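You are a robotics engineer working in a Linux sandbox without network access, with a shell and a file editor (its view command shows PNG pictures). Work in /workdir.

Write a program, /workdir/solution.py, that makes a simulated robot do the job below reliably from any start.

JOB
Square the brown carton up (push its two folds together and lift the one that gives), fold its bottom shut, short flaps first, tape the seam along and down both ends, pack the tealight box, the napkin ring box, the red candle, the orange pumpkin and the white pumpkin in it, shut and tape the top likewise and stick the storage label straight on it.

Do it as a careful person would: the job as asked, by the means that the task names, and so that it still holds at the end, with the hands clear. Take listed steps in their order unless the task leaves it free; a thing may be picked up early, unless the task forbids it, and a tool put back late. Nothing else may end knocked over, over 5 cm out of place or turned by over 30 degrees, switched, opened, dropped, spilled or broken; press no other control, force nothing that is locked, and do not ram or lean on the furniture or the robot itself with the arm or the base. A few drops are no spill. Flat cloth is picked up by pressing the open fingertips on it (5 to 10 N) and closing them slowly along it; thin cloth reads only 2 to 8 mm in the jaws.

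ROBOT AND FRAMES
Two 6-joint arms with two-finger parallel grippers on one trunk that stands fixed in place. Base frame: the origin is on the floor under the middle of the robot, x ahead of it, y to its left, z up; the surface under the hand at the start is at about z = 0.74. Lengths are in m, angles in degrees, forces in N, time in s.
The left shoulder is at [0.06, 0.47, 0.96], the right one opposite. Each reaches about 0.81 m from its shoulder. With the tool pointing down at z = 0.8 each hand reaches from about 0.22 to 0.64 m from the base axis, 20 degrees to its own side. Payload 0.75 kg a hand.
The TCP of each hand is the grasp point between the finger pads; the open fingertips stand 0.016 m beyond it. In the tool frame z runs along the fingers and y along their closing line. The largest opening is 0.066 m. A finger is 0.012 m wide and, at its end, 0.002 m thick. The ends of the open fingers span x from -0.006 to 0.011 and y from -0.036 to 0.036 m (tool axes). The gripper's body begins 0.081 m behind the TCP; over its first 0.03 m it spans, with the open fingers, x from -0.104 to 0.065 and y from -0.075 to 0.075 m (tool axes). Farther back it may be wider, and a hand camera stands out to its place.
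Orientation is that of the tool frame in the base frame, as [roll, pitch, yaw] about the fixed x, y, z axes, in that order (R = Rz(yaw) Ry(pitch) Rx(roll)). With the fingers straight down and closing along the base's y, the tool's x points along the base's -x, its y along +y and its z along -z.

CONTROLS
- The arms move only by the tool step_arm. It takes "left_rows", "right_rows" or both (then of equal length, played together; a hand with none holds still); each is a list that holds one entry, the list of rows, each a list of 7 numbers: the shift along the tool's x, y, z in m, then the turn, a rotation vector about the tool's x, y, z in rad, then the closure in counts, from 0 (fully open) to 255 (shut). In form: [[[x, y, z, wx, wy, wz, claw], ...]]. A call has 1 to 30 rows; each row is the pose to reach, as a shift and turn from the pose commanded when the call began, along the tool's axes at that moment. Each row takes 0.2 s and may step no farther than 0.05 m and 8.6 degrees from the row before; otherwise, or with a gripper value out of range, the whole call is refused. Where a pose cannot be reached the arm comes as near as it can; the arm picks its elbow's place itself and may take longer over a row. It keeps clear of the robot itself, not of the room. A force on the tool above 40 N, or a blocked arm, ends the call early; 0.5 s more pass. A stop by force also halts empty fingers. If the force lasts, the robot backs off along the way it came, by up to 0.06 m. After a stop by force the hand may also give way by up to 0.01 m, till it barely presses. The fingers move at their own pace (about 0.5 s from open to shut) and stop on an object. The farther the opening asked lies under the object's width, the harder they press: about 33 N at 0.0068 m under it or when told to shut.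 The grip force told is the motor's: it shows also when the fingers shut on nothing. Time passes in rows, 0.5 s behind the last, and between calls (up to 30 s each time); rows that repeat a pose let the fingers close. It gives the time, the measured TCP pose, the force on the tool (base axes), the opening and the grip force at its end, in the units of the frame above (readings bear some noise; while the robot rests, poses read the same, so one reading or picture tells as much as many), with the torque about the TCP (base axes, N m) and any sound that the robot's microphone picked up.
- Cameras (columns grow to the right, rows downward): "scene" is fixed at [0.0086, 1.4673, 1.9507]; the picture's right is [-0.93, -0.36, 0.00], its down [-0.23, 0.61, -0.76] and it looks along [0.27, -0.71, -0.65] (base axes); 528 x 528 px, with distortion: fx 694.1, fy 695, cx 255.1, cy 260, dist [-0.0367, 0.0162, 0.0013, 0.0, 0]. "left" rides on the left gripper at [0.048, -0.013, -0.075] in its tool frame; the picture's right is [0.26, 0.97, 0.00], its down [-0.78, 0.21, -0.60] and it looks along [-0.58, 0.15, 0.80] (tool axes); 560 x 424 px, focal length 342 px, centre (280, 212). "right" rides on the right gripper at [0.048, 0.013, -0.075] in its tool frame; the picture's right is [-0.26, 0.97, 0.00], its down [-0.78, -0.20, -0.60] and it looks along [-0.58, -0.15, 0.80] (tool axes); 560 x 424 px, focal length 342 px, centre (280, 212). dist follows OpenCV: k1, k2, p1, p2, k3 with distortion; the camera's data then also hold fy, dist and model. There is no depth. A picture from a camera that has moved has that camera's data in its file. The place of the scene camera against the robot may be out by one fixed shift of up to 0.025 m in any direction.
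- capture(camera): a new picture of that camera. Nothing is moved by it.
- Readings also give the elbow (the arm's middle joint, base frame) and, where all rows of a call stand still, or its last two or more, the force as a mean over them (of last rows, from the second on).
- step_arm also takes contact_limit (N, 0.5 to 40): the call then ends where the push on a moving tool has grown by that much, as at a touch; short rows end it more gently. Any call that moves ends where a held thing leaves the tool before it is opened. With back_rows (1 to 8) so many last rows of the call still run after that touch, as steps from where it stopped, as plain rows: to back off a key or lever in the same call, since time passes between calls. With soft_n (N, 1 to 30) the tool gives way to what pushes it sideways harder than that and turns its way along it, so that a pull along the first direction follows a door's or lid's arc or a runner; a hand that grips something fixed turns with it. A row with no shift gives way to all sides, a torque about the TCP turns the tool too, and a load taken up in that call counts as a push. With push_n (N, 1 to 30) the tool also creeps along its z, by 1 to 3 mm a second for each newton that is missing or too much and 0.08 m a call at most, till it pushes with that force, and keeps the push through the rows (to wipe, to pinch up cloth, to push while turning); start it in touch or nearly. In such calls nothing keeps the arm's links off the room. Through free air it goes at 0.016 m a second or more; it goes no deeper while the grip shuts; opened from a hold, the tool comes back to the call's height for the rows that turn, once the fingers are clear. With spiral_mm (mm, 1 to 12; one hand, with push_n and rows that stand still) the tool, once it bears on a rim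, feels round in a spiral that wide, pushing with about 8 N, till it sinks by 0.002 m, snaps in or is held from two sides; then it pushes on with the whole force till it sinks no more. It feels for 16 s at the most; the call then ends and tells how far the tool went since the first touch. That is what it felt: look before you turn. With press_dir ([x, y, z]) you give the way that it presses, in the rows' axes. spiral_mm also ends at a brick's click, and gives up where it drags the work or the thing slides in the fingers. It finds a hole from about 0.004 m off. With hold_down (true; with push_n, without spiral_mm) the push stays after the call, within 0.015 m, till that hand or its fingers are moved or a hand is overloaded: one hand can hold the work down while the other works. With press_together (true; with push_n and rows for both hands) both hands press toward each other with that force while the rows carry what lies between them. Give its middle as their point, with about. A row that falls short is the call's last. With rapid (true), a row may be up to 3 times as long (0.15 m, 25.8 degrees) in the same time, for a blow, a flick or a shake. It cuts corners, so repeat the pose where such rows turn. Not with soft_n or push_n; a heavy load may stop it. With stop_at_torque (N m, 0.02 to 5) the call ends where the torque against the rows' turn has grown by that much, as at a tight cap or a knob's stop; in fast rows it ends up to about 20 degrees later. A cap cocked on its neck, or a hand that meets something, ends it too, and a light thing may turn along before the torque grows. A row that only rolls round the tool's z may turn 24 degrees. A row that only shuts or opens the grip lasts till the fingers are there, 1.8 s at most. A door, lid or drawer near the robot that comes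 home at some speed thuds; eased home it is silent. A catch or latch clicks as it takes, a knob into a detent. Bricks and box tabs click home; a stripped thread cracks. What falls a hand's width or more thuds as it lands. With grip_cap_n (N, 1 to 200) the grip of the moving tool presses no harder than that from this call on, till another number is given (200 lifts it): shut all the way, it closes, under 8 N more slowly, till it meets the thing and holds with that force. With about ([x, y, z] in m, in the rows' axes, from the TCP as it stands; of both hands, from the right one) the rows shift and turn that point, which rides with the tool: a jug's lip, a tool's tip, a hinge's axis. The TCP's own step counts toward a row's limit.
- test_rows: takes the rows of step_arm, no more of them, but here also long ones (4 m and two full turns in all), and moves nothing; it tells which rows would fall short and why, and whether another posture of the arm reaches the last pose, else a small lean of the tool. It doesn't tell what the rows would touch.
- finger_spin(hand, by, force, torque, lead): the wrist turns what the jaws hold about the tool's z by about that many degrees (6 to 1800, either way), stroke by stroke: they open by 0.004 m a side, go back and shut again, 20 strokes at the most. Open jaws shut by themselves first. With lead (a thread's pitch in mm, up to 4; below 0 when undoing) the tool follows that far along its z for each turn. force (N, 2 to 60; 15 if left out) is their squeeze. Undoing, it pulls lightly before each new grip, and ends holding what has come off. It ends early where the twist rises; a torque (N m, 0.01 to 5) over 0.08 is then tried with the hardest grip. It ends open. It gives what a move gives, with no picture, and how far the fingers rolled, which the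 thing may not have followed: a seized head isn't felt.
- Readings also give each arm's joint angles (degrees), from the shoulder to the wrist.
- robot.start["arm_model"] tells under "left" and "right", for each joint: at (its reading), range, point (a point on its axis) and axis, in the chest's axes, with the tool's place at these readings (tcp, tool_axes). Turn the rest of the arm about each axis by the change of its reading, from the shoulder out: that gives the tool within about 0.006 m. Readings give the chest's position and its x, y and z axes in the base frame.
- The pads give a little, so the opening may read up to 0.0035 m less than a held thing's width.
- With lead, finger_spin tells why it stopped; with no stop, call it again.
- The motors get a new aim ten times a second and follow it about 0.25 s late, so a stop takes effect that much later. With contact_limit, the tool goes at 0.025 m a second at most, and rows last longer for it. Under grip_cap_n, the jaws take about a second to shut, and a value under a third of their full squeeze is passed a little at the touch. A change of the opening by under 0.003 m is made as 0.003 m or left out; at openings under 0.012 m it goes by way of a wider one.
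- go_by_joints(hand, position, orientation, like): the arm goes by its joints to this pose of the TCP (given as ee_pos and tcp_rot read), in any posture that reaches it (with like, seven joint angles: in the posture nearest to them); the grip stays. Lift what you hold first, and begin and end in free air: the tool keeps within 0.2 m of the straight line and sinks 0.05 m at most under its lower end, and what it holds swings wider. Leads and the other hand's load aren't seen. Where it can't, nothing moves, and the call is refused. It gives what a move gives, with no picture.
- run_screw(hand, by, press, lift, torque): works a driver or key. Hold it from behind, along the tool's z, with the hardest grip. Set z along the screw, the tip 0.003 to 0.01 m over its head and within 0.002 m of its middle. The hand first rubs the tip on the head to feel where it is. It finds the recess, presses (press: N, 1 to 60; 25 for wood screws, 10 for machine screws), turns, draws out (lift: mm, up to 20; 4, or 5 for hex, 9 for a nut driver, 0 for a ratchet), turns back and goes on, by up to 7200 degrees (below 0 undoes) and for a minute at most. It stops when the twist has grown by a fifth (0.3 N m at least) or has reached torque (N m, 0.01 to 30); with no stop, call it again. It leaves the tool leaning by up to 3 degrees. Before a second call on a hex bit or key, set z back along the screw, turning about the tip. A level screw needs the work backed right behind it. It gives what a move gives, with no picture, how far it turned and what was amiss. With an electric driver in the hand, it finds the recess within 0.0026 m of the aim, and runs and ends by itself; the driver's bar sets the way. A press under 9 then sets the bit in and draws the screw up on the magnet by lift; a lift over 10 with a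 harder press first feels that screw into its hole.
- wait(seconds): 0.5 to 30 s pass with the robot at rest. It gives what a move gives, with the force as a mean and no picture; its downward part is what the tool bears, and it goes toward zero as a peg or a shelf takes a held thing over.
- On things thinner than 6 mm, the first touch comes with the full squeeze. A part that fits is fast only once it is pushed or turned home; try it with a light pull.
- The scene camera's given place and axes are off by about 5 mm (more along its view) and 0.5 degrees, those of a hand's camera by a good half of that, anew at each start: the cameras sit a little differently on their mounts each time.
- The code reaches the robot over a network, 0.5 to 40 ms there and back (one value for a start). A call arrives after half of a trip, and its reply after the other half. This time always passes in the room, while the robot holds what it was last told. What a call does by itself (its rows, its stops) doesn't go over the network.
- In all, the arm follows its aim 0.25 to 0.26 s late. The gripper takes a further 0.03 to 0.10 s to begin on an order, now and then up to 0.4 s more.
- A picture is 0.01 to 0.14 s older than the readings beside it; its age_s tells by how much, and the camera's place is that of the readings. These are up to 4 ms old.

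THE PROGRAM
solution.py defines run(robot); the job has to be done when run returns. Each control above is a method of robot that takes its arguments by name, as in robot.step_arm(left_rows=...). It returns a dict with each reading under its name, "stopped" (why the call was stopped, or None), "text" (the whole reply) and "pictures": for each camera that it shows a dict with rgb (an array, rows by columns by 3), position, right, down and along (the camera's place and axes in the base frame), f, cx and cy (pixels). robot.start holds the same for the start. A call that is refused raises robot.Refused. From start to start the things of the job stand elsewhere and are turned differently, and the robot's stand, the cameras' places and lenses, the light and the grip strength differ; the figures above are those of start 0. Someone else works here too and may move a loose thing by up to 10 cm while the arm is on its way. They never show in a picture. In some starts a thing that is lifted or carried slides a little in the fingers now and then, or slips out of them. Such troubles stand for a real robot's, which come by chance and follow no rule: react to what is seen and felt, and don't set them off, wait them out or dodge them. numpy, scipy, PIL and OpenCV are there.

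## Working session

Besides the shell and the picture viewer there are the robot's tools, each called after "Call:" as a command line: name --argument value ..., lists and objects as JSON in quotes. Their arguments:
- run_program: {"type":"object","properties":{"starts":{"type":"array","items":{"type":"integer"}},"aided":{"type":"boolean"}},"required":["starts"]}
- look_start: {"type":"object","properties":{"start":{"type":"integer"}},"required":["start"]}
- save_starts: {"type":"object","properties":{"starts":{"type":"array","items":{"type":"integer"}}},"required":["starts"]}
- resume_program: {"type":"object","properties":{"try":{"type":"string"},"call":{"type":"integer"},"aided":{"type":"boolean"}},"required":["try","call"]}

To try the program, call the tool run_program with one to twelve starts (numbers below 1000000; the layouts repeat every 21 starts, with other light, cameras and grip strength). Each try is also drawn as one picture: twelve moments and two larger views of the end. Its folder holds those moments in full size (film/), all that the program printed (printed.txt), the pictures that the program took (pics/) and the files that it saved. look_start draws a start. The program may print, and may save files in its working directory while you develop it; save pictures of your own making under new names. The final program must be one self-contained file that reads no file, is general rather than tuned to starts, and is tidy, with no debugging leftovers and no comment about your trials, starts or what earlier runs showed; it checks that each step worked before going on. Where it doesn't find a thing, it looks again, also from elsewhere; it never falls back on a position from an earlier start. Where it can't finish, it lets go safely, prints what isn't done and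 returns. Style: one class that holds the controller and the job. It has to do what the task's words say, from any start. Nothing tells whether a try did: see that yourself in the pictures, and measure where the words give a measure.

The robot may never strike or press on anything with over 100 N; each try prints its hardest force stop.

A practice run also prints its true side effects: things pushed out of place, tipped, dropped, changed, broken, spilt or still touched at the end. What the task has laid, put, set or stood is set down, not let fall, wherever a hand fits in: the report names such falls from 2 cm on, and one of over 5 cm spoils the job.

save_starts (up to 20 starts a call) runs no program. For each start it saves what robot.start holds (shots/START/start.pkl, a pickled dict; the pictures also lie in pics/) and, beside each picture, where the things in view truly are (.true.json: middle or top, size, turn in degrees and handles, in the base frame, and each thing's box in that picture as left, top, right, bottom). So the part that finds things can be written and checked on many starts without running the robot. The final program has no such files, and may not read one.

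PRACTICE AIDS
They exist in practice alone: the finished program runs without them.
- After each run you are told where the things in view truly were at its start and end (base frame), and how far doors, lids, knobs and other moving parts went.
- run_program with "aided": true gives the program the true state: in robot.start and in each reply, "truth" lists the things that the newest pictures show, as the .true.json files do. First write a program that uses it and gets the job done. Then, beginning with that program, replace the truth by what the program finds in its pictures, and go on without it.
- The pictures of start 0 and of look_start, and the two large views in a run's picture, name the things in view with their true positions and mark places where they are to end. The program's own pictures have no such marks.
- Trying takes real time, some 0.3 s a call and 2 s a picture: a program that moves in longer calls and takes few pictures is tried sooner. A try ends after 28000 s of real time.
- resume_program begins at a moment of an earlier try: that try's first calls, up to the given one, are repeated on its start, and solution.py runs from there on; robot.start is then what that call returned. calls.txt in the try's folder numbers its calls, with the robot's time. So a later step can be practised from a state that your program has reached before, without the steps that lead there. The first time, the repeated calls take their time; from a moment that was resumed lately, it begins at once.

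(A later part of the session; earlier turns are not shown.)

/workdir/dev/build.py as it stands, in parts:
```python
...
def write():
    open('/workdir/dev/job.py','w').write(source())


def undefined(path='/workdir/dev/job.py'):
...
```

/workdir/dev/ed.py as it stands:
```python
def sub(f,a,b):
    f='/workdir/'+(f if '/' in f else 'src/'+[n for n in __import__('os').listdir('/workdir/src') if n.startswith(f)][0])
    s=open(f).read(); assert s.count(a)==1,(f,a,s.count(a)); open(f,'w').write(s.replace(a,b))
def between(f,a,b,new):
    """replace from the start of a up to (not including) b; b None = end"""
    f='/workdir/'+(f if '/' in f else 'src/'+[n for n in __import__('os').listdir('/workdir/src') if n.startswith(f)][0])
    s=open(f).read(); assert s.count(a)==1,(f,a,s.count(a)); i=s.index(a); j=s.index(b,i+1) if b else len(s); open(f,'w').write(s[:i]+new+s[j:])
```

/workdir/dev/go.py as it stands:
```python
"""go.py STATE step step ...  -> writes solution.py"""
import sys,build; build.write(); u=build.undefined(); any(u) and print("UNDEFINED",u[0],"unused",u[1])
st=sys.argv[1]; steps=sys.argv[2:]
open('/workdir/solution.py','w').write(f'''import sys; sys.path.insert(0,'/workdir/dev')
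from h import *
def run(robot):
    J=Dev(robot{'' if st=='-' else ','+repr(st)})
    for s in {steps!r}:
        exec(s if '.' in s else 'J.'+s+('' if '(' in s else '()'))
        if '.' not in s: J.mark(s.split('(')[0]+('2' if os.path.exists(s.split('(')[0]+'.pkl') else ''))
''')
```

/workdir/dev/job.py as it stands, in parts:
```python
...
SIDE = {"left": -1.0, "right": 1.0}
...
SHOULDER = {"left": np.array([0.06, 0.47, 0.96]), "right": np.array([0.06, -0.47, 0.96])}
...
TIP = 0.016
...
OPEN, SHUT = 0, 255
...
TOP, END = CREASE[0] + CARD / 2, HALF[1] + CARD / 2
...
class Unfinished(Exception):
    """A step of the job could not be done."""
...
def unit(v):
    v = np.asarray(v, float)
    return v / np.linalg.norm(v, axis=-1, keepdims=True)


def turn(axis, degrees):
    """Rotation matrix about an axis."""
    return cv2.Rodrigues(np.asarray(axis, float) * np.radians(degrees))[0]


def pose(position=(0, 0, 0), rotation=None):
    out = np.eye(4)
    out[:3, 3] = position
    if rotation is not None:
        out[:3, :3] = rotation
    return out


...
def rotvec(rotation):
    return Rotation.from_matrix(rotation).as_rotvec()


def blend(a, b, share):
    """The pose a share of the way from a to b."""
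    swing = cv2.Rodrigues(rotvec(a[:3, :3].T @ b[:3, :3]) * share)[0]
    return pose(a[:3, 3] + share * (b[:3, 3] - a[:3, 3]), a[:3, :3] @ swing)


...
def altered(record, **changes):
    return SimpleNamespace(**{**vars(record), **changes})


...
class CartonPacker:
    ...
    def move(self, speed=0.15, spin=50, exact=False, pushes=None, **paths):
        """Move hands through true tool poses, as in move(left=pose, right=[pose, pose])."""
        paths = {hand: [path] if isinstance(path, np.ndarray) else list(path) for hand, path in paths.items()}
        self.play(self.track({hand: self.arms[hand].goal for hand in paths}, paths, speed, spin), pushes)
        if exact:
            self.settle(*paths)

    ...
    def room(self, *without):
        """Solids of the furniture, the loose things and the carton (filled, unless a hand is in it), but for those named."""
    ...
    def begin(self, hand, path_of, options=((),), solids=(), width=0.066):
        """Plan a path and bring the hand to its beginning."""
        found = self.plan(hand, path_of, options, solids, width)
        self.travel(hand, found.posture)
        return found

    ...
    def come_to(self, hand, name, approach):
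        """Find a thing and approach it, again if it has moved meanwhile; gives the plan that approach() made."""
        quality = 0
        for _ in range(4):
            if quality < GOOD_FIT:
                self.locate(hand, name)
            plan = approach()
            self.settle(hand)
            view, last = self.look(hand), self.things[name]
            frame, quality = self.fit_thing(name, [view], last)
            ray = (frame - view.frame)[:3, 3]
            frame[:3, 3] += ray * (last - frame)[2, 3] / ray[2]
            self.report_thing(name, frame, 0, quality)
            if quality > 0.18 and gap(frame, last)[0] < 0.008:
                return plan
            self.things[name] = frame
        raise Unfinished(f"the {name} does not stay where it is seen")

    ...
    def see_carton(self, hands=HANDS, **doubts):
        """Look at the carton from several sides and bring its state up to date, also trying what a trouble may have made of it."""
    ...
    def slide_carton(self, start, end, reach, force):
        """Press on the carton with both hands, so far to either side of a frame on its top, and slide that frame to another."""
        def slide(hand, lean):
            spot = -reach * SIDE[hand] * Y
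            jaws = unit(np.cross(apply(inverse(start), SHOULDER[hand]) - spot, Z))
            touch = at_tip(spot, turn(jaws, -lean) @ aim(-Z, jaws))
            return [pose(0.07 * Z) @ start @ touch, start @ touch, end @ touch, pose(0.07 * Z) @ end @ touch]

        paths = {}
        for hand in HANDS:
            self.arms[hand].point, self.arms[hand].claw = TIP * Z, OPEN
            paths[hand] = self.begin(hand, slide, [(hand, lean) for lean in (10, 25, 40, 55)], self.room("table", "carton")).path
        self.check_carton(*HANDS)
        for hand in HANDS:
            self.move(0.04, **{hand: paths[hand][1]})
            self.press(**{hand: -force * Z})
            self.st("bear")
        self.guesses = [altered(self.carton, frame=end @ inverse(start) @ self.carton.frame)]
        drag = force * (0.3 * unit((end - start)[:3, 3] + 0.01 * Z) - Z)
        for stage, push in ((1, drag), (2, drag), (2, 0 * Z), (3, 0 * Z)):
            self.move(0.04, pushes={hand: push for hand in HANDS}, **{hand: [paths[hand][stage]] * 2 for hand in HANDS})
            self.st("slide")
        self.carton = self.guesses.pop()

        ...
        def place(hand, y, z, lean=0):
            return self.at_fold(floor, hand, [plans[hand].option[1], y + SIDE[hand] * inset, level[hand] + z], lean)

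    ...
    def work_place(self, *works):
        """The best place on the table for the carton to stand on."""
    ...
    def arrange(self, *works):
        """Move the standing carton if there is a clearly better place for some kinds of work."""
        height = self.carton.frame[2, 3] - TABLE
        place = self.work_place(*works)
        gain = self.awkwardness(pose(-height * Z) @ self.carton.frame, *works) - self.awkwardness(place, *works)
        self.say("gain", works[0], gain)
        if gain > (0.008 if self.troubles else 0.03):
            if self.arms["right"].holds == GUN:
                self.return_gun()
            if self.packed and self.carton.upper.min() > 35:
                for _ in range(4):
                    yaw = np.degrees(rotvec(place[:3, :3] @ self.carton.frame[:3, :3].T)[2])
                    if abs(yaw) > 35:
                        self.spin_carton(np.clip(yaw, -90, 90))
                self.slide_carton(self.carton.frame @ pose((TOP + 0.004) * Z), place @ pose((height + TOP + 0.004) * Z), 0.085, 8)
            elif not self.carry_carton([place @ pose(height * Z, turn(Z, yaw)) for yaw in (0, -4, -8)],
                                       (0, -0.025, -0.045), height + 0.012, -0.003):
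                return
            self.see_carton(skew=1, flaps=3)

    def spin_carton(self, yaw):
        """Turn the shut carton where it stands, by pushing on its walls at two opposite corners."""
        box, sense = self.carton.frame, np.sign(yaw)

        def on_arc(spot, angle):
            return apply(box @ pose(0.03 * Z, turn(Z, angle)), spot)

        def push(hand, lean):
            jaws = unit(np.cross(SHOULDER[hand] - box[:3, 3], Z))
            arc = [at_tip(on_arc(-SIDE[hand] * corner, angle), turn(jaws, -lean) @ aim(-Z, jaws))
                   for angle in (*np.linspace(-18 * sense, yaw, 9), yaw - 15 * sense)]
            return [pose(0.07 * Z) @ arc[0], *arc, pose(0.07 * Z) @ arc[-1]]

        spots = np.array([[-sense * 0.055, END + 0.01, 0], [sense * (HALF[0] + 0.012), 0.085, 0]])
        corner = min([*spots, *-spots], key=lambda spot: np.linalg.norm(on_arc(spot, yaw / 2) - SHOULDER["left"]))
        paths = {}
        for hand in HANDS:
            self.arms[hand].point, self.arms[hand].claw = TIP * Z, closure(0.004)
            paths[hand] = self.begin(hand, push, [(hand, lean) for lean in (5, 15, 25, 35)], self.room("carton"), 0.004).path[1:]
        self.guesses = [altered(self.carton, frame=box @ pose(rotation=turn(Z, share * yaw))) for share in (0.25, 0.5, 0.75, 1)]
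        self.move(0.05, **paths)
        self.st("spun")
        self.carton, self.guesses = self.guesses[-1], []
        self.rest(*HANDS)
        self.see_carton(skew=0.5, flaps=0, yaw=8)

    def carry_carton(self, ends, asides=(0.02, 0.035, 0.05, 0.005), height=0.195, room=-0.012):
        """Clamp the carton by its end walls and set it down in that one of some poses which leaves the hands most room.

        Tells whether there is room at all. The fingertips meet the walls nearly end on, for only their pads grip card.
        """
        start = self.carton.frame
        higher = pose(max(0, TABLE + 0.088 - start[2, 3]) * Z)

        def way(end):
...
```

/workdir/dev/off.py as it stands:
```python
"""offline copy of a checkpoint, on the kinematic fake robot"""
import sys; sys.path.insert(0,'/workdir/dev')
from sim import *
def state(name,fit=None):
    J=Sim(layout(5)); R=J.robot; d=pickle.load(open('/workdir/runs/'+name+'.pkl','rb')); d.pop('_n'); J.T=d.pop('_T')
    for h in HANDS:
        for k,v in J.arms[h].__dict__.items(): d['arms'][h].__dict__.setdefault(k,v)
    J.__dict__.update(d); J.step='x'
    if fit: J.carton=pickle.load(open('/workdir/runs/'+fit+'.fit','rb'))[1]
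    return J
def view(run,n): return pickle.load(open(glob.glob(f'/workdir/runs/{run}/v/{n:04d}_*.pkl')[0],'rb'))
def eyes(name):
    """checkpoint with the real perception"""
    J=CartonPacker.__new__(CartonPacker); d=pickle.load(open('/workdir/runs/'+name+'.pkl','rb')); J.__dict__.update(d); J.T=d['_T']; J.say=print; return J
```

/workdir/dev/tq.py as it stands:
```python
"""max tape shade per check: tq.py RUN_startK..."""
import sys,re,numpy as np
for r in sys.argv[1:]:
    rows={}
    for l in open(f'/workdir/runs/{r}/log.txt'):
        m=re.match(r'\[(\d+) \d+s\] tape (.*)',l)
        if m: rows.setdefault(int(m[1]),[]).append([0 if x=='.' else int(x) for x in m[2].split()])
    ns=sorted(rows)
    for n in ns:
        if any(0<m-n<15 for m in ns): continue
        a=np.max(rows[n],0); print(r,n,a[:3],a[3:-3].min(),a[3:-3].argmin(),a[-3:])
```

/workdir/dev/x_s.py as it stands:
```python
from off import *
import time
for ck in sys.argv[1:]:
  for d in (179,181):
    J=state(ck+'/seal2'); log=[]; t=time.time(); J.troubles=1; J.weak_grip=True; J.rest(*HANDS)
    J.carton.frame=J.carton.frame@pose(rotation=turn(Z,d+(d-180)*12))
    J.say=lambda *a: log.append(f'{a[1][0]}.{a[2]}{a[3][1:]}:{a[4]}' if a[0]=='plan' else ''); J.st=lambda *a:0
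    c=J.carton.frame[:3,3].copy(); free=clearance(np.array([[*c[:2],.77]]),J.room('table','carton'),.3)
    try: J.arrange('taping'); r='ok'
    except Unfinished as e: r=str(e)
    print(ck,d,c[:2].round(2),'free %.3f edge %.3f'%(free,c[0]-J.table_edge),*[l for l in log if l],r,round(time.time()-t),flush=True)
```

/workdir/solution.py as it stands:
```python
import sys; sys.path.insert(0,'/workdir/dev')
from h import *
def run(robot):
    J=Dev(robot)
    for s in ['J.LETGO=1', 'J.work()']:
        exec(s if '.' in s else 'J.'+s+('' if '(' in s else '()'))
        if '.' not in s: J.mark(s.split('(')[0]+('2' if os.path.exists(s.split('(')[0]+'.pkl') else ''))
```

```bash
cd /workdir/dev; cat > _e.py <<'EOF'
from ed import *
sub('40','''                for _ in range(4):
                    yaw = np.degrees(rotvec(place[:3, :3] @ self.carton.frame[:3, :3].T)[2])
                    if abs(yaw) > 35:
                        self.spin_carton(np.clip(yaw, -90, 90))
''','')
sub('40','''        place = self.work_place(*works)
        gain =''','''        place = self.work_place(*works)
        for _ in range(4 if self.passes and self.packed else 0):
            yaw = np.degrees(rotvec(place[:3, :3] @ self.carton.frame[:3, :3].T)[2])
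            if abs(yaw) > 40 and not self.arms["right"].holds:
                self.spin_carton(np.clip(yaw, -90, 90))
        gain =''')
sub('40','''        corner = min([*spots, *-spots], key=lambda spot: np.linalg.norm(on_arc(spot, yaw / 2) - SHOULDER["left"]))
''','''        corner = min([*spots, *-spots], key=lambda spot: max(np.linalg.norm(on_arc(-SIDE[hand] * spot, angle) - SHOULDER[hand])
                                                             for hand in HANDS for angle in (-18 * sense, yaw)))
''')
sub('40','for lean in (5, 15, 25, 35)], self.room("carton"), 0.004)','for lean in (5, 15, 25, 35, 45)], self.room("carton"), 0.004)')
import build; build.write(); print(build.undefined())
EOF
python3 _e.py; python3 x_s.py 108_start58 108_start6{0,1} 107_start4{3,5,6,9} 2>&1 | cut -c1-200;  grep MARK ../runs/108_start59/log.txt | grep trouble1;  grep MARK ../runs/108_start55/log.txt | grep trouble2; python3 go.py 108_start59/trouble1 'J.passes=0; J.taped=True; J.go_on(1)'
```

```text
([], [])
108_start58 179 [0.34 0.01] free 0.148 edge 0.128 l.slide[25]:50 the right hand has no reach for its slide 0
108_start58 181 [0.34 0.01] free 0.148 edge 0.128 l.slide[25]:50 the right hand has no reach for its slide 0
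108_start60 179 [ 0.45 -0.01] free 0.282 edge 0.234 the left hand has no reach for its slide 0
108_start60 181 [ 0.45 -0.01] free 0.282 edge 0.234 the left hand has no reach for its slide 0
108_start61 179 [ 0.4  -0.09] free 0.170 edge 0.137 the left hand has no reach for its slide 0
108_start61 181 [ 0.4  -0.09] free 0.170 edge 0.137 the left hand has no reach for its slide 0
107_start43 179 [ 0.38 -0.04] free 0.213 edge 0.117 the left hand has no reach for its slide 0
107_start43 181 [ 0.38 -0.04] free 0.213 edge 0.117 the left hand has no reach for its slide 0
107_start45 179 [ 0.46 -0.07] free 0.264 edge 0.198 the left hand has no reach for its slide 0
107_start45 181 [ 0.46 -0.07] free 0.264 edge 0.198 the left hand has no reach for its slide 0
107_start46 179 [ 0.46 -0.03] free 0.260 edge 0.247 the left hand has no reach for its slide 0
107_start46 181 [ 0.46 -0.03] free 0.260 edge 0.247 the left hand has no reach for its slide 0
107_start49 179 [ 0.38 -0.04] free 0.214 edge 0.118 the left hand has no reach for its slide 0
107_start49 181 [ 0.38 -0.04] free 0.214 edge 0.118 the left hand has no reach for its slide 0
[780 1334s] MARK trouble1
[818 1396s] MARK trouble2
```

Call:
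resume_program --try "108_start59" --call 780 --aided true

```text
start 59: the program ran to its end; ended at 1754 s after 213 calls; force stops 0; side effects: none; picture: runs/109_start59/film.png
truly, at the start (base frame, m): brown carton middle [0.414, 0.062, 0.742], turned -96.0 degrees; tealight box middle [0.466, 0.255, 0.758], turned 103.0 degrees; brown carton inside top [0.365, 0.068, 0.828], turned -96.0 degrees; napkin ring box middle [0.37, 0.392, 0.76], turned -96.0 degrees; red candle middle [0.509, 0.5, 0.761], turned 37.0 degrees; orange pumpkin middle [0.675, 0.176, 0.762], turned -17.0 degrees; white pumpkin middle [0.611, 0.39, 0.762], turned -118.0 degrees; storage label middle [0.668, -0.324, 0.815], turned -88.0 degrees; brown carton back bottom flap middle [0.297, -0.096, 0.752], turned to 0.0 degrees (shut 90.0, open 0.0); brown carton back wall middle [0.395, -0.107, 0.752], turned to 178.0 degrees (shut 90.0, open 0.0); brown carton front bottom flap middle [0.316, 0.073, 0.742], turned to 0.0 degrees (shut 90.0, open 0.0); brown carton left bottom flap middle [0.324, 0.108, 0.749], turned to 0.0 degrees (shut 90.0, open 0.0); brown carton left wall middle [0.418, 0.097, 0.749], turned to 2.0 degrees (shut 90.0, open 0.0); brown carton back top flap middle [0.493, -0.118, 0.752], turned to 0.0 degrees (shut 90.0, open 0.0); brown carton front top flap middle [0.512, 0.051, 0.742], turned to 0.0 degrees (shut 90.0, open 0.0); brown carton left top flap middle [0.512, 0.086, 0.749], turned to 0.0 degrees (shut 90.0, open 0.0)
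truly, at the end (base frame, m): brown carton middle [0.347, -0.154, 0.797], turned 108.0 degrees; storage label middle [0.668, -0.324, 0.815], turned -88.0 degrees; red tape gun middle [0.413, -0.39, 0.769], turned -5.0 degrees; brown carton left top flap middle [0.451, -0.199, 0.849], turned to 90.0 degrees (shut 90.0, open 0.0); brown carton right wall middle [0.391, -0.008, 0.797], turned to 87.7 degrees (shut 90.0, open 0.0); brown carton right top flap middle [0.405, -0.049, 0.849], turned to 90.0 degrees (shut 90.0, open 0.0); brown carton left wall middle [0.466, -0.24, 0.797], turned to 87.7 degrees (shut 90.0, open 0.0); brown carton front top flap middle [0.388, -0.141, 0.853], turned to 90.3 degrees (shut 90.0, open 0.0); brown carton back top flap middle [0.469, -0.107, 0.853], turned to 90.3 degrees (shut 90.0, open 0.0); label feeder middle [0.693, -0.323, 0.777], turned -88.0 degrees; brown carton back wall middle [0.51, -0.094, 0.797], turned to 92.3 degrees (shut 90.0, open 0.0)
truly, parts that move: brown carton back bottom flap turns from 90 (shut) to 0 (open) degrees: 0 at the start, -3.6 to 90.3 on the way, 90 at the end; brown carton back wall turns from 90 (shut) to 0 (open) degrees: 178 at the start, 46.5 to 178 on the way, 92.3 at the end; brown carton front bottom flap turns from 90 (shut) to 0 (open) degrees: 0 at the start, -3 to 90.3 on the way, 90 at the end; brown carton left bottom flap turns from 90 (shut) to 0 (open) degrees: 0 at the start, 0 to 125.5 on the way, 89.7 at the end; brown carton left wall turns from 90 (shut) to 0 (open) degrees: 2 at the start, 2 to 133.5 on the way, 87.7 at the end; brown carton back top flap turns from 90 (shut) to 0 (open) degrees: 0 at the start, -2.5 to 90.3 on the way, 90.3 at the end; brown carton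 front top flap turns from 90 (shut) to 0 (open) degrees: 0 at the start, -2.5 to 90.3 on the way, 90.3 at the end; brown carton left top flap turns from 90 (shut) to 0 (open) degrees: 0 at the start, 0 to 129.9 on the way, 90 at the end
resumed 780 1334.5 1334.5
The carton is packed, taped and labelled.
```

```bash
cd /workdir/dev; grep -v '] tape ' ../runs/109_start59/log.txt | grep -vE '^\[[0-9]+ [0-9]+s\]  btf' | cut -c1-170 | head -70; python3 tq.py 109_start59; sed -i 's/J.troubles=1;/J.troubles=1; J.passes=1;/' x_s.py; python3 x_s.py 108_start58 108_start6{0,1} 107_start4{3,5,6,9} 2>&1 | cut -c1-200; grep -n "ARMS" sim*.py | cut -c1-260
```

```text
[780 1334s] STEP seal
[786 1341s] carton q0.48 err [-1.  3. -1.] y0.7 skew 2.3 [87. 90. 87. 90.]
[798 1355s] TROUBLE 2 seal the tape does not cover the seam and both ends @ seal:2571 check_tape:2160
[800 1356s] MARK trouble2
[817 1385s] carton q0.47 err [-1.  2. -1.] y0.5 skew 2.2 [87. 90. 87. 90.]
[817 1385s] work place 0.425 -0.125 23.0 0.0162 t
[817 1385s] plan left push ['left', 25] 50
[818 1389s] plan right push ['right', 5] 50
[821 1403s] spun btf=90.2 ftf=90.2 ltf=90.0 rtf=90.0 rw=87.7 C(396 -40 797 y22 t90) |l e0,0,1 F0.9,-2.1,-4 w4.3 |r e1,1,-1 F2.1,1.5,-8 w4.8
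[837 1429s] carton q0.42 err [-1.  3. -1.] y0.4 skew 2.0 [87. 90. 87. 90.]
[837 1429s] plan left push ['left', 45] 50
[838 1443s] plan right push ['right', 5] 50
[841 1456s] spun btf=90.2 ftf=90.2 ltf=90.0 rtf=90.0 rw=87.7 C(260 -127 797 y77 t90) |l e0,0,0 F4.9,-7.6,-8 w3.4 |r e1,0,-1 F1.5,0.9,-7 w4.6
[857 1482s] carton q0.41 err [-1.  1. -2.] y0.2 skew 2.0 [87. 90. 87. 90.]
[857 1482s] TROUBLE 3 seal the carton is not as it should be @ seal:2568 tape_seam:2057 arrange:1558 spin_carton:1596 see_carton:1355
[859 1511s] MARK trouble3
[876 1537s] carton q0.45 err [-2.  1. -2.] y0.3 skew 2.2 [87. 90. 87. 90.]
[876 1537s] work place 0.425 -0.125 23.0 0.0162 t
[876 1537s] gain taping 0.1281
[876 1537s] plan left slide ['left', 25] 50
[877 1569s] plan right slide ['right', 10] 50
[883 1574s] check ('left', 'right') q0.50 [ 1. -0. -0.]
[885 1577s] bear btf=90.2 ftf=90.2 ltf=90.0 rtf=90.0 rw=87.7 C(260 -127 797 y77 t90) |l e1,1,-1 F-2.2,3.7,14 w65.8 |r e0,0,0 F0.9,0.5,-4 w65.8
[887 1581s] bear btf=90.2 ftf=90.2 ltf=90.0 rtf=90.0 rw=87.7 C(260 -127 797 y77 t90) |l e1,1,-1 F-2.3,3.9,15 w65.8 |r e-2,-1,-3 F-0.3,-0.3,10 w65.8
[888 1582s] slide btf=90.2 ftf=90.2 ltf=90.0 rtf=90.0 rw=87.7 C(260 -127 797 y77 t90) |l e1,1,-1 F-4.4,3.1,14 w66.0 |r e-2,-1,-3 F-2.5,-0.8,10 w65.5
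[889 1586s] slide btf=90.2 ftf=90.2 ltf=90.0 rtf=90.0 rw=87.7 C(348 -156 797 y108 t90) |l e10,7,-1 F-1.9,1.2,6 w66.0 |r e0,-1,-2 F0.2,1.3,-4 w65.0
[890 1587s] slide btf=90.2 ftf=90.2 ltf=90.0 rtf=90.0 rw=87.7 C(348 -156 797 y108 t90) |l e7,3,0 F-0.3,1.9,3 w65.8 |r e0,0,-1 F0.8,0.5,-4 w65.8
[891 1589s] slide btf=90.2 ftf=90.2 ltf=90.0 rtf=90.0 rw=87.7 C(348 -156 797 y108 t90) |l e1,0,-1 F-0.0,0.2,2 w65.8 |r e1,1,0 F0.2,0.2,0 w65.8
[897 1596s] carton q0.49 err [-1.  3. -0.] y0.6 skew 1.8 [87. 91. 89. 90.]
[900 1599s] see tape gun m1.62 q0.76 [-8.  3.  3.] y0
[900 1599s] plan right take [60, 0, 7] 19
[903 1606s] see tape gun m0.00 q0.55 [-5.  3.  3.] y-0
[909 1614s] grasp tape gun 0.023 20.6
[909 1614s] plan right lift [68, 0, 7] 50
[910 1619s]  [   0 -377  122] true [ -1 370 121] sw [0 0] w21.8 F7 q2 -1.6 
[918 1642s] gun fit q0.50 [-5.  1. -2.] [-0.1  0.4 -0.5]
[918 1642s]  [ 43 -77 260] true [-43  78 259] sw [0 0] w21.8 F7 q2 -1.9 
[924 1650s] carton q0.50 err [-1.  2. -1.] y0.5 skew 2.1 [87. 91. 89. 90.]
[924 1650s] plan right up [76] 50
[924 1650s] plan right roll [85, 0, 15] 21
[926 1661s] plan left straddle [60, 40] 50
[931 1665s] check ('left',) q0.39 [-2.  4. -1.]
[934 1670s] hold btf=90.2 ftf=90.2 rtf=90.0 rw=87.7 C(348 -156 797 y108 t90) |l e-1,0,0 F-1.4,2.1,12 w66.0 |r e-1,0,-3 F1.7,0.9,-1 w21.8
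[937 1674s] 2.0 [   0 -135    9] true [ -1 135   6] sw [0 1] w21.8 F10 q2 -2.0 
[938 1675s] 2.5 [   0 -135    9] true [ -1 136   5] sw [0 1] w21.8 F10 q2 -2.0 
[939 1676s] 3.0 [   0 -135    9] true [ -1 136   5] sw [0 1] w21.8 F10 q2 -2.0 rip
[942 1679s] 2.0 [   0 -136   30] true [  0 136  25] sw [0 1] w21.8 F3 q2 -0.5 
[943 1680s] 2.5 [   0 -136   30] true [ -1 136  25] sw [0 1] w21.8 F3 q2 -0.5 
[944 1682s] 3.0 [   0 -136   30] true [ -1 136  25] sw [0 1] w21.8 F3 q2 -0.5 rip
[947 1685s] 2.0 [  -1 -136   52] true [  2 136  48] sw [-1  1] w21.8 F12 q2 -1.8 
[948 1686s] 2.5 [  -1 -136   52] true [  0 136  48] sw [0 1] w21.8 F10 q2 -1.7 rip
[952 1696s] set [  2 -98  72] true [  1 100  70] sw [-1  0] w21.8 F5 q2 0.2 rip
[968 1710s] rips [-100.  -98.  -76.  -57.  -39.  -16.]
[970 1713s] off btf=90.3 ftf=90.3 rtf=90.0 rw=87.7 C(347 -154 797 y108 t90)
[970 1713s]  [-1 -8 85] true [-4 11 88] sw [1 0] w21.8 F8 q2 -2.4 
[970 1713s] plan right lay [68, 0, 7] 50
[971] !! step_arm None ['heard: snap']
[973 1725s]  [   0 -377  -24] true [  0 377 -26] sw [0 0] w21.8 F4 q2 -0.5 snap
[980 1737s] see tape gun m1.65 q0.77 [-8.  2.  4.] y-0
[980 1737s] gun back 0.0069 0.8095 [0. 0. 1.]
[986 1745s] carton q0.50 err [-1.  4. -2.] y0.5 skew 2.0 [88. 90. 89. 90.]
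[993 1754s] MARK seal
109_start59 798 [40 33 39] 63 8 [6 7 9]
109_start59 992 [40 44 41] 51 6 [62 60 61]
108_start58 179 [0.34 0.01] free 0.148 edge 0.128 l.push[5]:50 r.push[5]:12 l.push[15]:50 r.push[5]:23 ok 2
108_start58 181 [0.34 0.01] free 0.148 edge 0.128 l.push[5]:23 r.push[15]:31 l.push[5]:24 r.push[5]:31 ok 2
108_start60 179 [ 0.45 -0.01] free 0.282 edge 0.234 l.push[5]:50 r.push[35]:50 l.push[35]:50 r.push[5]:50 ok 2
108_start60 181 [ 0.45 -0.01] free 0.282 edge 0.234 l.push[5]:50 r.push[35]:50 l.push[5]:50 r.push[15]:50 ok 2
108_start61 179 [ 0.4  -0.09] free 0.170 edge 0.137 l.push[5]:50 r.push[5]:42 l.push[15]:50 r.push[15]:32 ok 2
108_start61 181 [ 0.4  -0.09] free 0.170 edge 0.137 l.push[5]:50 r.push[5]:42 l.push[15]:50 r.push[5]:33 ok 2
ARMS 1
107_start43 179 [ 0.38 -0.04] free 0.213 edge 0.117 l.push[5]:50 r.push[15]:50 l.push[5]:47 r.push[25]:50 l.slide[10]:50 r.slide[10]:50 ok 2
107_start43 181 [ 0.38 -0.04] free 0.213 edge 0.117 l.push[5]:50 r.push[15]:50 l.push[5]:50 r.push[5]:50 l.slide[10]:50 r.slide[10]:50 ok 2
107_start45 179 [ 0.46 -0.07] free 0.264 edge 0.198 l.push[15]:50 r.push[25]:50 l.push[25]:50 r.push[35]:50 ok 2
107_start45 181 [ 0.46 -0.07] free 0.264 edge 0.198 l.push[15]:50 r.push[25]:50 l.push[25]:50 r.push[5]:50 ok 2
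107_start46 179 [ 0.46 -0.03] free 0.260 edge 0.247 l.push[5]:50 r.push[35]:50 l.push[15]:50 r.push[45]:50 ok 3
107_start46 181 [ 0.46 -0.03] free 0.260 edge 0.247 l.push[5]:50 r.push[35]:50 l.push[15]:50 r.push[15]:50 ok 2
ARMS 0
107_start49 179 [ 0.38 -0.04] free 0.214 edge 0.118 l.push[5]:50 r.push[15]:50 l.push[5]:48 r.push[25]:50 l.slide[10]:50 r.slide[10]:50 ok 3
107_start49 181 [ 0.38 -0.04] free 0.214 edge 0.118 l.push[5]:50 r.push[15]:50 l.push[5]:50 r.push[5]:50 l.slide[10]:50 r.slide[10]:50 ok 2
sim.py:48:        if m<.004: print('ARMS',round(m*1e3)); s.worst['arms_'+s.step]=min(round(m*1e3),s.worst.get('arms_'+s.step,99))
```

View /workdir/runs/109_start59/film.png

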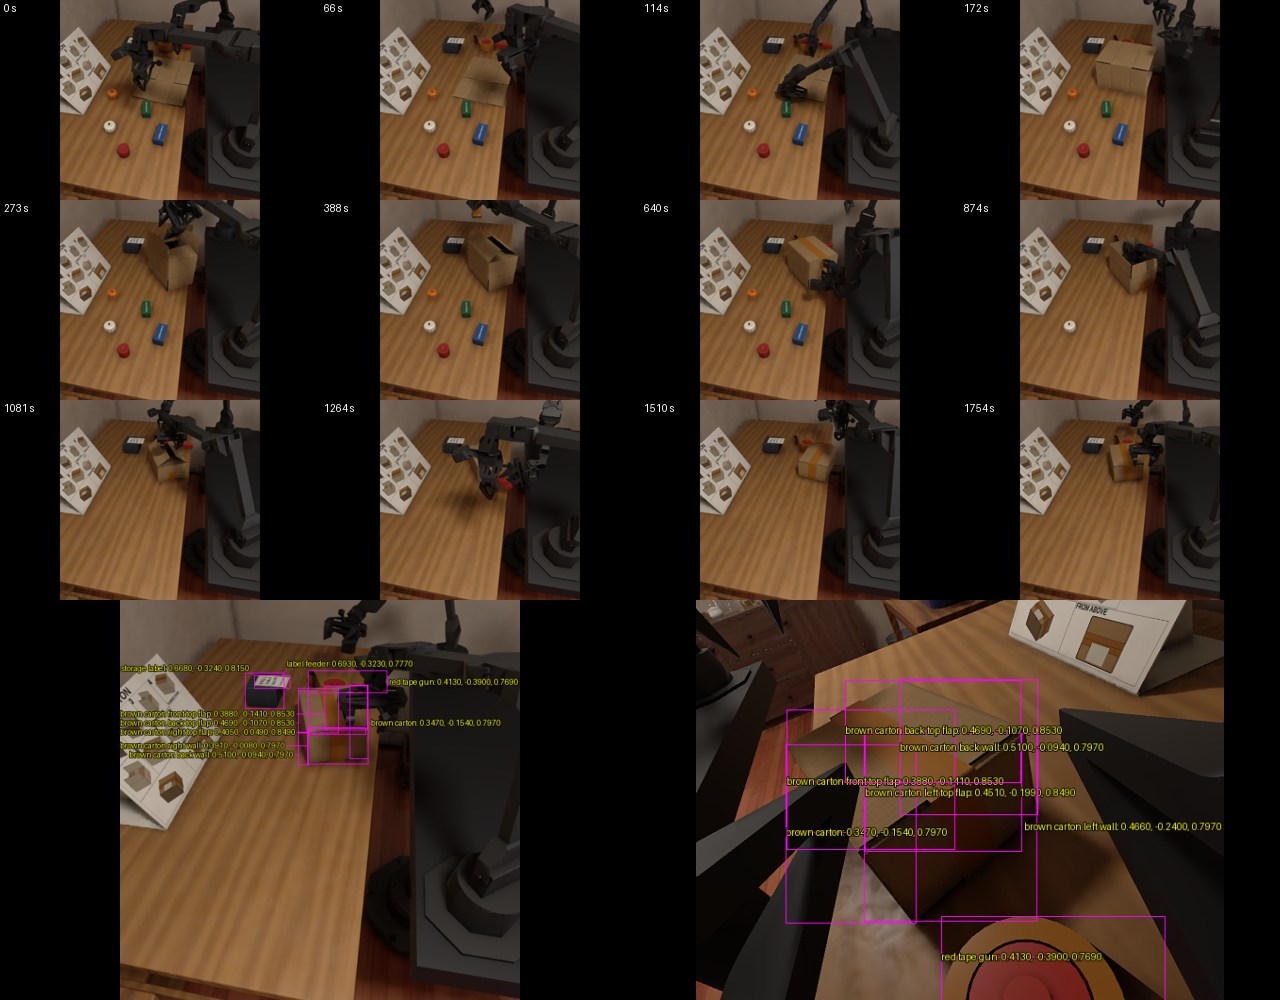

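```bash
cd /workdir/dev; cat > _e.py <<'EOF'
from ed import *
between('40','        for _ in range(4 if self.passes and self.packed else 0):','        gain =','''        if self.passes and self.packed and not self.arms["right"].holds:
            self.spin_carton(place)
''')
between('40','    def spin_carton(','    def carry_carton(','''    def spin_carton(self, place):
        """Turn the shut carton, a bit at a time, till it stands about as it is to stand on a place."""
        for _ in range(9):
            box = self.carton.frame
            yaw = np.clip(np.degrees(rotvec(place[:3, :3] @ box[:3, :3].T)[2]), -45, 45)
            if abs(yaw) < 30:
                return
            self.slide_carton(*[pose([*frame[:2, 3], box[2, 3] + TOP + 0.004], turn(Z, 15 + share * yaw))
                                for frame, share in ((box, -0.5), (place, 0.5))], 0.072, 8)
            self.guesses = [altered(self.carton, frame=blend(box, self.carton.frame, share)) for share in (0.2, 0.6)]
            self.see_carton(skew=0.5, flaps=0, yaw=8)
        raise Unfinished("the carton does not turn")

''')
sub('40','''        drag = force * (0.3 * unit((end - start)[:3, 3] + 0.01 * Z) - Z)
        for stage, push in ((1, drag), (2, drag), (2, 0 * Z), (3, 0 * Z)):
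            self.move(0.04, pushes={hand: push for hand in HANDS}, **''','''        drags = {hand: force * (0.3 * unit((path[2] - path[1])[:3, 3] + 0.01 * Z) - Z) for hand, path in paths.items()}
        for stage, share in ((1, 1), (2, 1), (2, 0), (3, 0)):
            self.move(0.04, pushes={hand: share * drags[hand] for hand in HANDS}, **''')
import build; build.write(); print(build.undefined())
EOF
python3 _e.py; python3 x_s.py 108_start5{8,9} 108_start6{0,1} 107_start4{3,5,6} 2>&1 | sed 's/slide//g' | cut -c1-200 | uniq -c;  python3 go.py 108_start59/trouble1 'J.passes=0; J.taped=True; J.go_on(1)'
```

```text
([], [])
      2 ARMS -12
      6 ARMS -11
      1 108_start58 179 [0.34 0.01] free 0.148 edge 0.128 l.[10]:50 r.[10]:50 l.[10]:50 r.[10]:50 l.[10]:50 r.[10]:50 l.[10]:50 r.[10]:50 ok 23
      7 ARMS -16
      4 ARMS -15
      3 ARMS -16
      4 ARMS -15
      3 ARMS -16
      1 108_start58 181 [0.34 0.01] free 0.148 edge 0.128 l.[10]:50 r.[10]:50 l.[10]:50 r.[10]:50 l.[10]:50 r.[10]:50 l.[10]:50 r.[10]:50 ok 3
      1 108_start59 179 [ 0.42 -0.12] free 0.208 edge 0.158 l.[40]:50 r.[10]:50 l.[40]:50 r.[10]:50 l.[40]:50 r.[10]:50 l.[25]:50 r.[10]:50 ok 4
      1 108_start59 181 [ 0.42 -0.12] free 0.208 edge 0.158 l.[25]:50 r.[10]:50 l.[25]:50 r.[10]:50 l.[25]:50 r.[10]:50 l.[25]:50 r.[10]:50 ok 3
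      1 ARMS 3
      2 ARMS -10
      7 ARMS 3
      2 ARMS -10
      7 ARMS 3
      2 ARMS -10
      6 ARMS 3
      1 ARMS 2
      2 ARMS -8
      3 ARMS 2
      3 ARMS 3
      1 108_start60 179 [ 0.45 -0.01] free 0.282 edge 0.234 l.[10]:50 r.[10]:50 l.[10]:50 r.[10]:50 l.[10]:50 r.[10]:50 l.[10]:50 r.[10]:50 ok 13
      4 ARMS -9
      3 ARMS -8
      6 ARMS -9
      1 ARMS -8
      6 ARMS -9
      1 ARMS -8
      7 ARMS -16
      1 108_start60 181 [ 0.45 -0.01] free 0.282 edge 0.234 l.[10]:50 r.[10]:50 l.[10]:50 r.[10]:50 l.[10]:50 r.[10]:50 l.[10]:50 r.[10]:50 ok 2
      1 108_start61 179 [ 0.4  -0.09] free 0.170 edge 0.137 l.[25]:50 r.[10]:50 l.[25]:50 r.[10]:50 l.[25]:50 r.[10]:50 l.[25]:50 r.[10]:50 ok 7
     21 ARMS -20
      4 ARMS 2
      2 ARMS 3
      1 ARMS 2
      1 108_start61 181 [ 0.4  -0.09] free 0.170 edge 0.137 l.[10]:50 r.[10]:50 l.[10]:50 r.[10]:50 l.[10]:50 r.[10]:50 l.[10]:50 r.[10]:50 ok 2
      1 107_start43 179 [ 0.38 -0.04] free 0.213 edge 0.117 l.[40]:50 r.[10]:50 l.[40]:50 r.[10]:50 l.[40]:50 r.[10]:50 l.[40]:50 r.[10]:50 ok 2
      4 ARMS -4
      3 ARMS -3
      1 107_start43 181 [ 0.38 -0.04] free 0.213 edge 0.117 l.[25]:50 r.[10]:50 l.[25]:50 r.[10]:50 l.[25]:50 r.[10]:50 l.[25]:50 r.[10]:50 ok 3
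      1 107_start45 179 [ 0.46 -0.07] free 0.264 edge 0.198 l.[25]:50 r.[10]:50 l.[25]:50 r.[10]:50 l.[25]:50 r.[10]:50 l.[25]:50 r.[10]:50 ok 5
      1 107_start45 181 [ 0.46 -0.07] free 0.264 edge 0.198 l.[25]:50 r.[10]:50 l.[25]:50 r.[10]:50 l.[25]:50 r.[10]:50 l.[25]:50 r.[10]:50 ok 3
      6 ARMS -12
      2 ARMS -10
      1 107_start46 179 [ 0.46 -0.03] free 0.260 edge 0.247 l.[10]:50 r.[10]:50 l.[10]:50 r.[10]:50 l.[10]:50 r.[10]:50 l.[10]:50 r.[10]:50 ok 12
      4 ARMS -11
      3 ARMS -9
      4 ARMS -11
      3 ARMS -10
      4 ARMS -11
      3 ARMS -10
      7 ARMS -17
      1 107_start46 181 [ 0.46 -0.03] free 0.260 edge 0.247 l.[10]:50 r.[10]:50 l.[10]:50 r.[10]:50 l.[10]:50 r.[10]:50 l.[10]:50 r.[10]:50 ok 2
```

```bash
cd /workdir/dev; grep -n "slide_carton" ../src/*.py | cut -c1-220; grep -h "slide \[" ../runs/10[178]_start*/log.txt | awk '{print $4,$7}' | sort | uniq -c; cat > _e.py <<'EOF'
from ed import *
sub('40','[(hand, lean) for lean in (10, 25, 40, 55)], self.room("table", "carton")).path','[(hand, lean) for lean in leans], self.room("table", "carton")).path')
sub('40','''        paths = {}
        for hand in HANDS:
            self.arms[hand].point, self.arms[hand].claw = TIP * Z, OPEN
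            paths[hand] = self.begin(hand, slide,''','''        paths, leans = {}, (10, 25, 40, 55) if reach > 0.1 else (25, 40, 55)
        for hand in HANDS:
            self.arms[hand].point, self.arms[hand].claw = TIP * Z, OPEN
            paths[hand] = self.begin(hand, slide,''')
import build; build.write(); print(build.undefined())
EOF
python3 _e.py; python3 x_s.py 108_start5{2,4,8,9} 108_start6{0,1} 107_start4{3,4,5,6,9} 2>&1 | sed 's/slide//g' | cut -c1-200 | uniq -c
```

```text
../src/40_carton.py:89:            self.slide_carton(*[frame @ pose([0, -0.085, 0.012]) for frame in (floor, best[1])], 0.14, 5)
../src/40_carton.py:92:    def slide_carton(self, start, end, reach, force):
../src/40_carton.py:240:                self.slide_carton(self.carton.frame @ pose((TOP + 0.004) * Z), place @ pose((height + TOP + 0.004) * Z), 0.085, 8)
../src/40_carton.py:253:            self.slide_carton(*[pose([*frame[:2, 3], box[2, 3] + TOP + 0.004], turn(Z, 15 + share * yaw))
     26 left 10]
      7 left 25]
     33 right 10]
([], [])
      1 108_start52 179 [ 0.36 -0.05] free 0.193 edge 0.151 l.[40]:50 r.[25]:50 l.[40]:50 r.[25]:50 l.[40]:50 r.[25]:50 l.[40]:50 r.[25]:50 ok 2
      1 108_start52 181 [ 0.36 -0.05] free 0.193 edge 0.151 l.[25]:50 r.[25]:50 l.[25]:50 r.[25]:50 l.[25]:50 r.[25]:50 l.[25]:50 r.[25]:50 ok 2
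      1 108_start54 179 [ 0.37 -0.04] free 0.196 edge 0.124 l.[25]:50 r.[25]:50 l.[25]:50 r.[25]:50 l.[25]:50 r.[25]:50 l.[25]:50 r.[25]:50 ok 2
      1 108_start54 181 [ 0.37 -0.04] free 0.196 edge 0.124 l.[25]:50 r.[25]:50 l.[25]:50 r.[25]:50 l.[25]:50 r.[25]:50 l.[25]:50 r.[25]:50 ok 2
      1 108_start58 179 [0.34 0.01] free 0.148 edge 0.128 l.[25]:50 r.[25]:50 l.[25]:50 r.[25]:50 l.[25]:50 r.[25]:50 l.[25]:50 r.[25]:50 ok 2
      1 108_start58 181 [0.34 0.01] free 0.148 edge 0.128 l.[25]:50 r.[25]:50 l.[25]:50 r.[25]:50 l.[25]:50 r.[25]:50 l.[25]:50 r.[25]:50 ok 2
      1 108_start59 179 [ 0.42 -0.12] free 0.208 edge 0.158 l.[40]:50 r.[25]:50 l.[40]:50 r.[25]:50 l.[40]:50 r.[25]:50 l.[25]:50 r.[25]:50 ok 2
      1 108_start59 181 [ 0.42 -0.12] free 0.208 edge 0.158 l.[25]:50 r.[25]:50 l.[25]:50 r.[25]:50 l.[25]:50 r.[25]:50 l.[25]:50 r.[25]:50 ok 2
      1 108_start60 179 [ 0.45 -0.01] free 0.282 edge 0.234 l.[25]:50 r.[25]:50 l.[25]:50 r.[25]:50 l.[25]:50 r.[25]:50 l.[25]:50 r.[25]:50 ok 2
      1 108_start60 181 [ 0.45 -0.01] free 0.282 edge 0.234 l.[25]:50 r.[25]:50 l.[25]:50 r.[25]:50 l.[25]:50 r.[25]:50 l.[25]:50 r.[25]:50 ok 2
      1 108_start61 179 [ 0.4  -0.09] free 0.170 edge 0.137 l.[25]:50 r.[25]:50 l.[25]:50 r.[25]:50 l.[25]:50 r.[25]:50 l.[25]:50 r.[25]:50 ok 4
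      1 108_start61 181 [ 0.4  -0.09] free 0.170 edge 0.137 l.[25]:50 r.[25]:50 l.[25]:50 r.[25]:50 l.[25]:50 r.[25]:50 l.[25]:50 r.[25]:50 ok 2
      1 107_start43 179 [ 0.38 -0.04] free 0.213 edge 0.117 l.[40]:50 r.[25]:50 l.[40]:50 r.[25]:50 l.[40]:50 r.[25]:50 l.[40]:50 r.[25]:50 ok 2
      1 107_start43 181 [ 0.38 -0.04] free 0.213 edge 0.117 l.[25]:50 r.[25]:50 l.[25]:50 r.[25]:50 l.[25]:50 r.[25]:50 l.[25]:50 r.[25]:50 ok 2
      1 107_start44 179 [ 0.43 -0.06] free 0.259 edge 0.112 l.[25]:50 r.[25]:50 l.[25]:50 r.[25]:50 l.[25]:50 r.[25]:50 l.[25]:50 r.[25]:50 ok 2
      1 107_start44 181 [ 0.43 -0.06] free 0.259 edge 0.112 l.[25]:50 r.[25]:50 l.[25]:50 r.[25]:50 l.[25]:50 r.[25]:50 l.[25]:50 r.[25]:50 ok 2
      1 107_start45 179 [ 0.46 -0.07] free 0.264 edge 0.198 l.[25]:50 r.[25]:50 l.[25]:50 r.[25]:50 l.[25]:50 r.[25]:50 l.[25]:50 r.[25]:50 ok 2
      1 107_start45 181 [ 0.46 -0.07] free 0.264 edge 0.198 l.[25]:50 r.[25]:50 l.[25]:50 r.[25]:50 l.[25]:50 r.[25]:50 l.[25]:50 r.[25]:50 ok 2
      1 107_start46 179 [ 0.46 -0.03] free 0.260 edge 0.247 l.[25]:50 r.[25]:50 l.[25]:50 r.[25]:50 l.[25]:50 r.[25]:50 l.[25]:50 r.[25]:50 ok 2
      1 107_start46 181 [ 0.46 -0.03] free 0.260 edge 0.247 l.[25]:50 r.[25]:50 l.[25]:50 r.[25]:50 l.[25]:50 r.[25]:50 l.[25]:50 r.[25]:50 ok 2
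      1 107_start49 179 [ 0.38 -0.04] free 0.214 edge 0.118 l.[40]:50 r.[25]:50 l.[25]:50 r.[25]:50 l.[25]:50 r.[25]:50 l.[25]:50 r.[25]:50 ok 3
      1 107_start49 181 [ 0.38 -0.04] free 0.214 edge 0.118 l.[25]:50 r.[25]:50 l.[25]:50 r.[25]:50 l.[25]:50 r.[25]:50 l.[25]:50 r.[25]:50 ok 2
```

```bash
cd /workdir/dev; python3 go.py 108_start59/trouble1 'J.passes=0; J.taped=True; J.go_on(4)'
```

```text
(no output)
```

Call:
resume_program --try "108_start59" --call 780 --aided true

```text
start 59: the program ran to its end; ended at 3095 s after 824 calls; force stops 0; side effects: none; picture: runs/110_start59/film.png
truly, at the start (base frame, m): brown carton middle [0.414, 0.062, 0.742], turned -96.0 degrees; tealight box middle [0.466, 0.255, 0.758], turned 103.0 degrees; brown carton inside top [0.365, 0.068, 0.828], turned -96.0 degrees; napkin ring box middle [0.37, 0.392, 0.76], turned -96.0 degrees; red candle middle [0.509, 0.5, 0.761], turned 37.0 degrees; orange pumpkin middle [0.675, 0.176, 0.762], turned -17.0 degrees; white pumpkin middle [0.611, 0.39, 0.762], turned -118.0 degrees; storage label middle [0.668, -0.324, 0.815], turned -88.0 degrees; brown carton back bottom flap middle [0.297, -0.096, 0.752], turned to 0.0 degrees (shut 90.0, open 0.0); brown carton back wall middle [0.395, -0.107, 0.752], turned to 178.0 degrees (shut 90.0, open 0.0); brown carton front bottom flap middle [0.316, 0.073, 0.742], turned to 0.0 degrees (shut 90.0, open 0.0); brown carton left bottom flap middle [0.324, 0.108, 0.749], turned to 0.0 degrees (shut 90.0, open 0.0); brown carton left wall middle [0.418, 0.097, 0.749], turned to 2.0 degrees (shut 90.0, open 0.0); brown carton back top flap middle [0.493, -0.118, 0.752], turned to 0.0 degrees (shut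 90.0, open 0.0); brown carton front top flap middle [0.512, 0.051, 0.742], turned to 0.0 degrees (shut 90.0, open 0.0); brown carton left top flap middle [0.512, 0.086, 0.749], turned to 0.0 degrees (shut 90.0, open 0.0)
truly, at the end (base frame, m): brown carton middle [0.347, -0.143, 0.797], turned 101.0 degrees; storage label middle [0.337, -0.454, 1.0], turned -46.0 degrees; red tape gun middle [0.413, -0.392, 0.769], turned -5.0 degrees; brown carton left top flap middle [0.446, -0.2, 0.849], turned to 90.0 degrees (shut 90.0, open 0.0); brown carton left wall middle [0.456, -0.242, 0.797], turned to 87.7 degrees (shut 90.0, open 0.0); brown carton front top flap middle [0.389, -0.135, 0.853], turned to 90.3 degrees (shut 90.0, open 0.0); brown carton back top flap middle [0.473, -0.111, 0.853], turned to 90.3 degrees (shut 90.0, open 0.0); brown carton right top flap middle [0.417, -0.045, 0.849], turned to 90.0 degrees (shut 90.0, open 0.0)
truly, parts that move: brown carton back bottom flap turns from 90 (shut) to 0 (open) degrees: 0 at the start, 0 to 0 on the way, 0 at the end; brown carton back wall turns from 90 (shut) to 0 (open) degrees: 178 at the start, 92.3 to 178 on the way, 92.3 at the end; brown carton front bottom flap turns from 90 (shut) to 0 (open) degrees: 0 at the start, 0 to 0 on the way, 0 at the end; brown carton left bottom flap turns from 90 (shut) to 0 (open) degrees: 0 at the start, 0 to 0 on the way, 0 at the end; brown carton left wall turns from 90 (shut) to 0 (open) degrees: 2 at the start, 2 to 87.7 on the way, 87.7 at the end; brown carton back top flap turns from 90 (shut) to 0 (open) degrees: 0 at the start, 0 to 90.3 on the way, 90.3 at the end; brown carton front top flap turns from 90 (shut) to 0 (open) degrees: 0 at the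 start, 0 to 90.3 on the way, 90.3 at the end; brown carton left top flap turns from 90 (shut) to 0 (open) degrees: 0 at the start, 0 to 90 on the way, 90 at the end
resumed 780 1334.5 1334.5
Not done: lay the label on; press the label on; bring the hands clear.
```

```bash
cd /workdir/dev; R=$(ls -d ../runs/11*_start59 | tail -1); grep -E 'TROUBLE|carton q|\]  btf|plan .* slide|gain|check|label' $R/log.txt | sed 's/btf.*C(/C(/' | cut -c1-130 | head -60; python3 tq.py $(basename $R)
```

```text
[786 1341s] carton q0.46 err [-1.  3. -1.] y0.5 skew 1.8 [87. 90. 88. 90.]
[786 1341s]  C(500 -86 797 y-65 t90)
[798 1355s] TROUBLE 2 seal the tape does not cover the seam and both ends @ seal:2555 check_tape:2144
[817 1385s] carton q0.48 err [-1.  3. -1.] y0.6 skew 2.1 [87. 90. 88. 90.]
[817 1385s]  C(500 -86 797 y-65 t90)
[817 1385s] plan left slide ['left', 25] 50
[818 1389s] plan right slide ['right', 25] 50
[823 1393s] check ('left', 'right') q0.53 [-2. -0.  1.]
[843 1421s] carton q0.47 err [-2.  2. -1.] y0.4 skew 2.6 [87. 90. 88. 90.]
[843 1421s]  C(495 -70 797 y-50 t90)
[843 1421s] plan left slide ['left', 25] 50
[844 1425s] plan right slide ['right', 25] 50
[849 1428s] check ('left', 'right') q0.38 [-1. -0.  1.]
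[869 1457s] carton q0.46 err [-1.  2. -1.] y0.1 skew 2.8 [87. 90. 88. 90.]
[869 1457s]  C(475 -52 797 y-29 t90)
[869 1457s] plan left slide ['left', 25] 50
[870 1489s] plan right slide ['right', 25] 50
[876 1493s] check ('left', 'right') q0.35 [ 2. -2.  0.]
[896 1521s] carton q0.45 err [-2.  3. -1.] y0.3 skew 2.6 [87. 90. 88. 90.]
[896 1521s]  C(445 -34 797 y-4 t90)
[896 1521s] plan left slide ['left', 25] 50
[897 1553s] plan right slide ['right', 25] 50
[903 1557s] check ('left', 'right') q0.33 [ 2. -0. -0.]
[923 1586s] carton q0.44 err [-0.  2. -0.] y0.0 skew 2.9 [87. 90. 88. 90.]
[923 1586s]  C(427 -40 797 y8 t90)
[923 1586s] plan left slide ['left', 25] 50
[924 1618s] plan right slide ['right', 25] 50
[930 1623s] check ('left', 'right') q0.43 [-2. -0. -1.]
[950 1652s] carton q0.41 err [-1.  2. -0.] y0.2 skew 2.3 [87. 90. 88. 90.]
[950 1652s]  C(417 -43 797 y16 t90)
[950 1652s] plan left slide ['left', 25] 50
[951 1684s] plan right slide ['right', 25] 50
[956 1687s] check ('left', 'right') q0.38 [-2.  0. -1.]
[976 1716s] carton q0.41 err [-1.  2. -0.] y0.1 skew 2.4 [87. 90. 88. 90.]
[976 1716s]  C(412 -45 797 y20 t90)
[976 1716s] plan left slide ['left', 25] 50
[977 1748s] plan right slide ['right', 25] 50
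[982 1752s] check ('left', 'right') q0.37 [-1. -0. -1.]
[1002 1780s] carton q0.43 err [-1.  3. -0.] y0.6 skew 2.0 [87. 90. 88. 90.]
[1002 1780s]  C(405 -49 797 y23 t90)
[1002 1780s] plan left slide ['left', 25] 50
[1003 1813s] plan right slide ['right', 25] 50
[1009 1817s] check ('left', 'right') q0.36 [-1.  0. -2.]
[1029 1846s] carton q0.43 err [-1.  3. -1.] y0.3 skew 2.2 [87. 90. 88. 90.]
[1029 1846s]  C(400 -52 797 y27 t90)
[1029 1846s] plan left slide ['left', 25] 50
[1030 1878s] plan right slide ['right', 25] 50
[1035 1881s] check ('left', 'right') q0.34 [-2. -0. -1.]
[1055 1910s] carton q0.45 err [-1.  2. -1.] y0.7 skew 1.9 [87. 90. 88. 90.]
[1055 1910s]  C(395 -54 797 y31 t90)
[1055 1910s] TROUBLE 3 seal the carton does not turn @ seal:2552 tape_seam:2041 arrange:1556 spin_carton:1580
[1068 1961s] carton q0.46 err [-1.  0. -1.] y0.2 skew 2.4 [87. 90. 88. 90.]
[1068 1961s]  C(395 -54 797 y31 t90)
[1068 1961s] plan left slide ['left', 25] 50
[1069 1963s] plan right slide ['right', 25] 50
[1075 1967s] check ('left', 'right') q0.35 [-1.  2.  0.]
[1095 1996s] carton q0.44 err [-2.  3. -1.] y0.5 skew 2.0 [87. 90. 88. 90.]
[1095 1996s]  C(391 -55 797 y34 t90)
[1095 1996s] plan left slide ['left', 25] 50
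[1096 2028s] plan right slide ['right', 25] 50
110_start59 798 [34 37 40] 62 7 [4 5 6]
110_start59 1422 [33 47 48] 48 5 [67 62 62]
```

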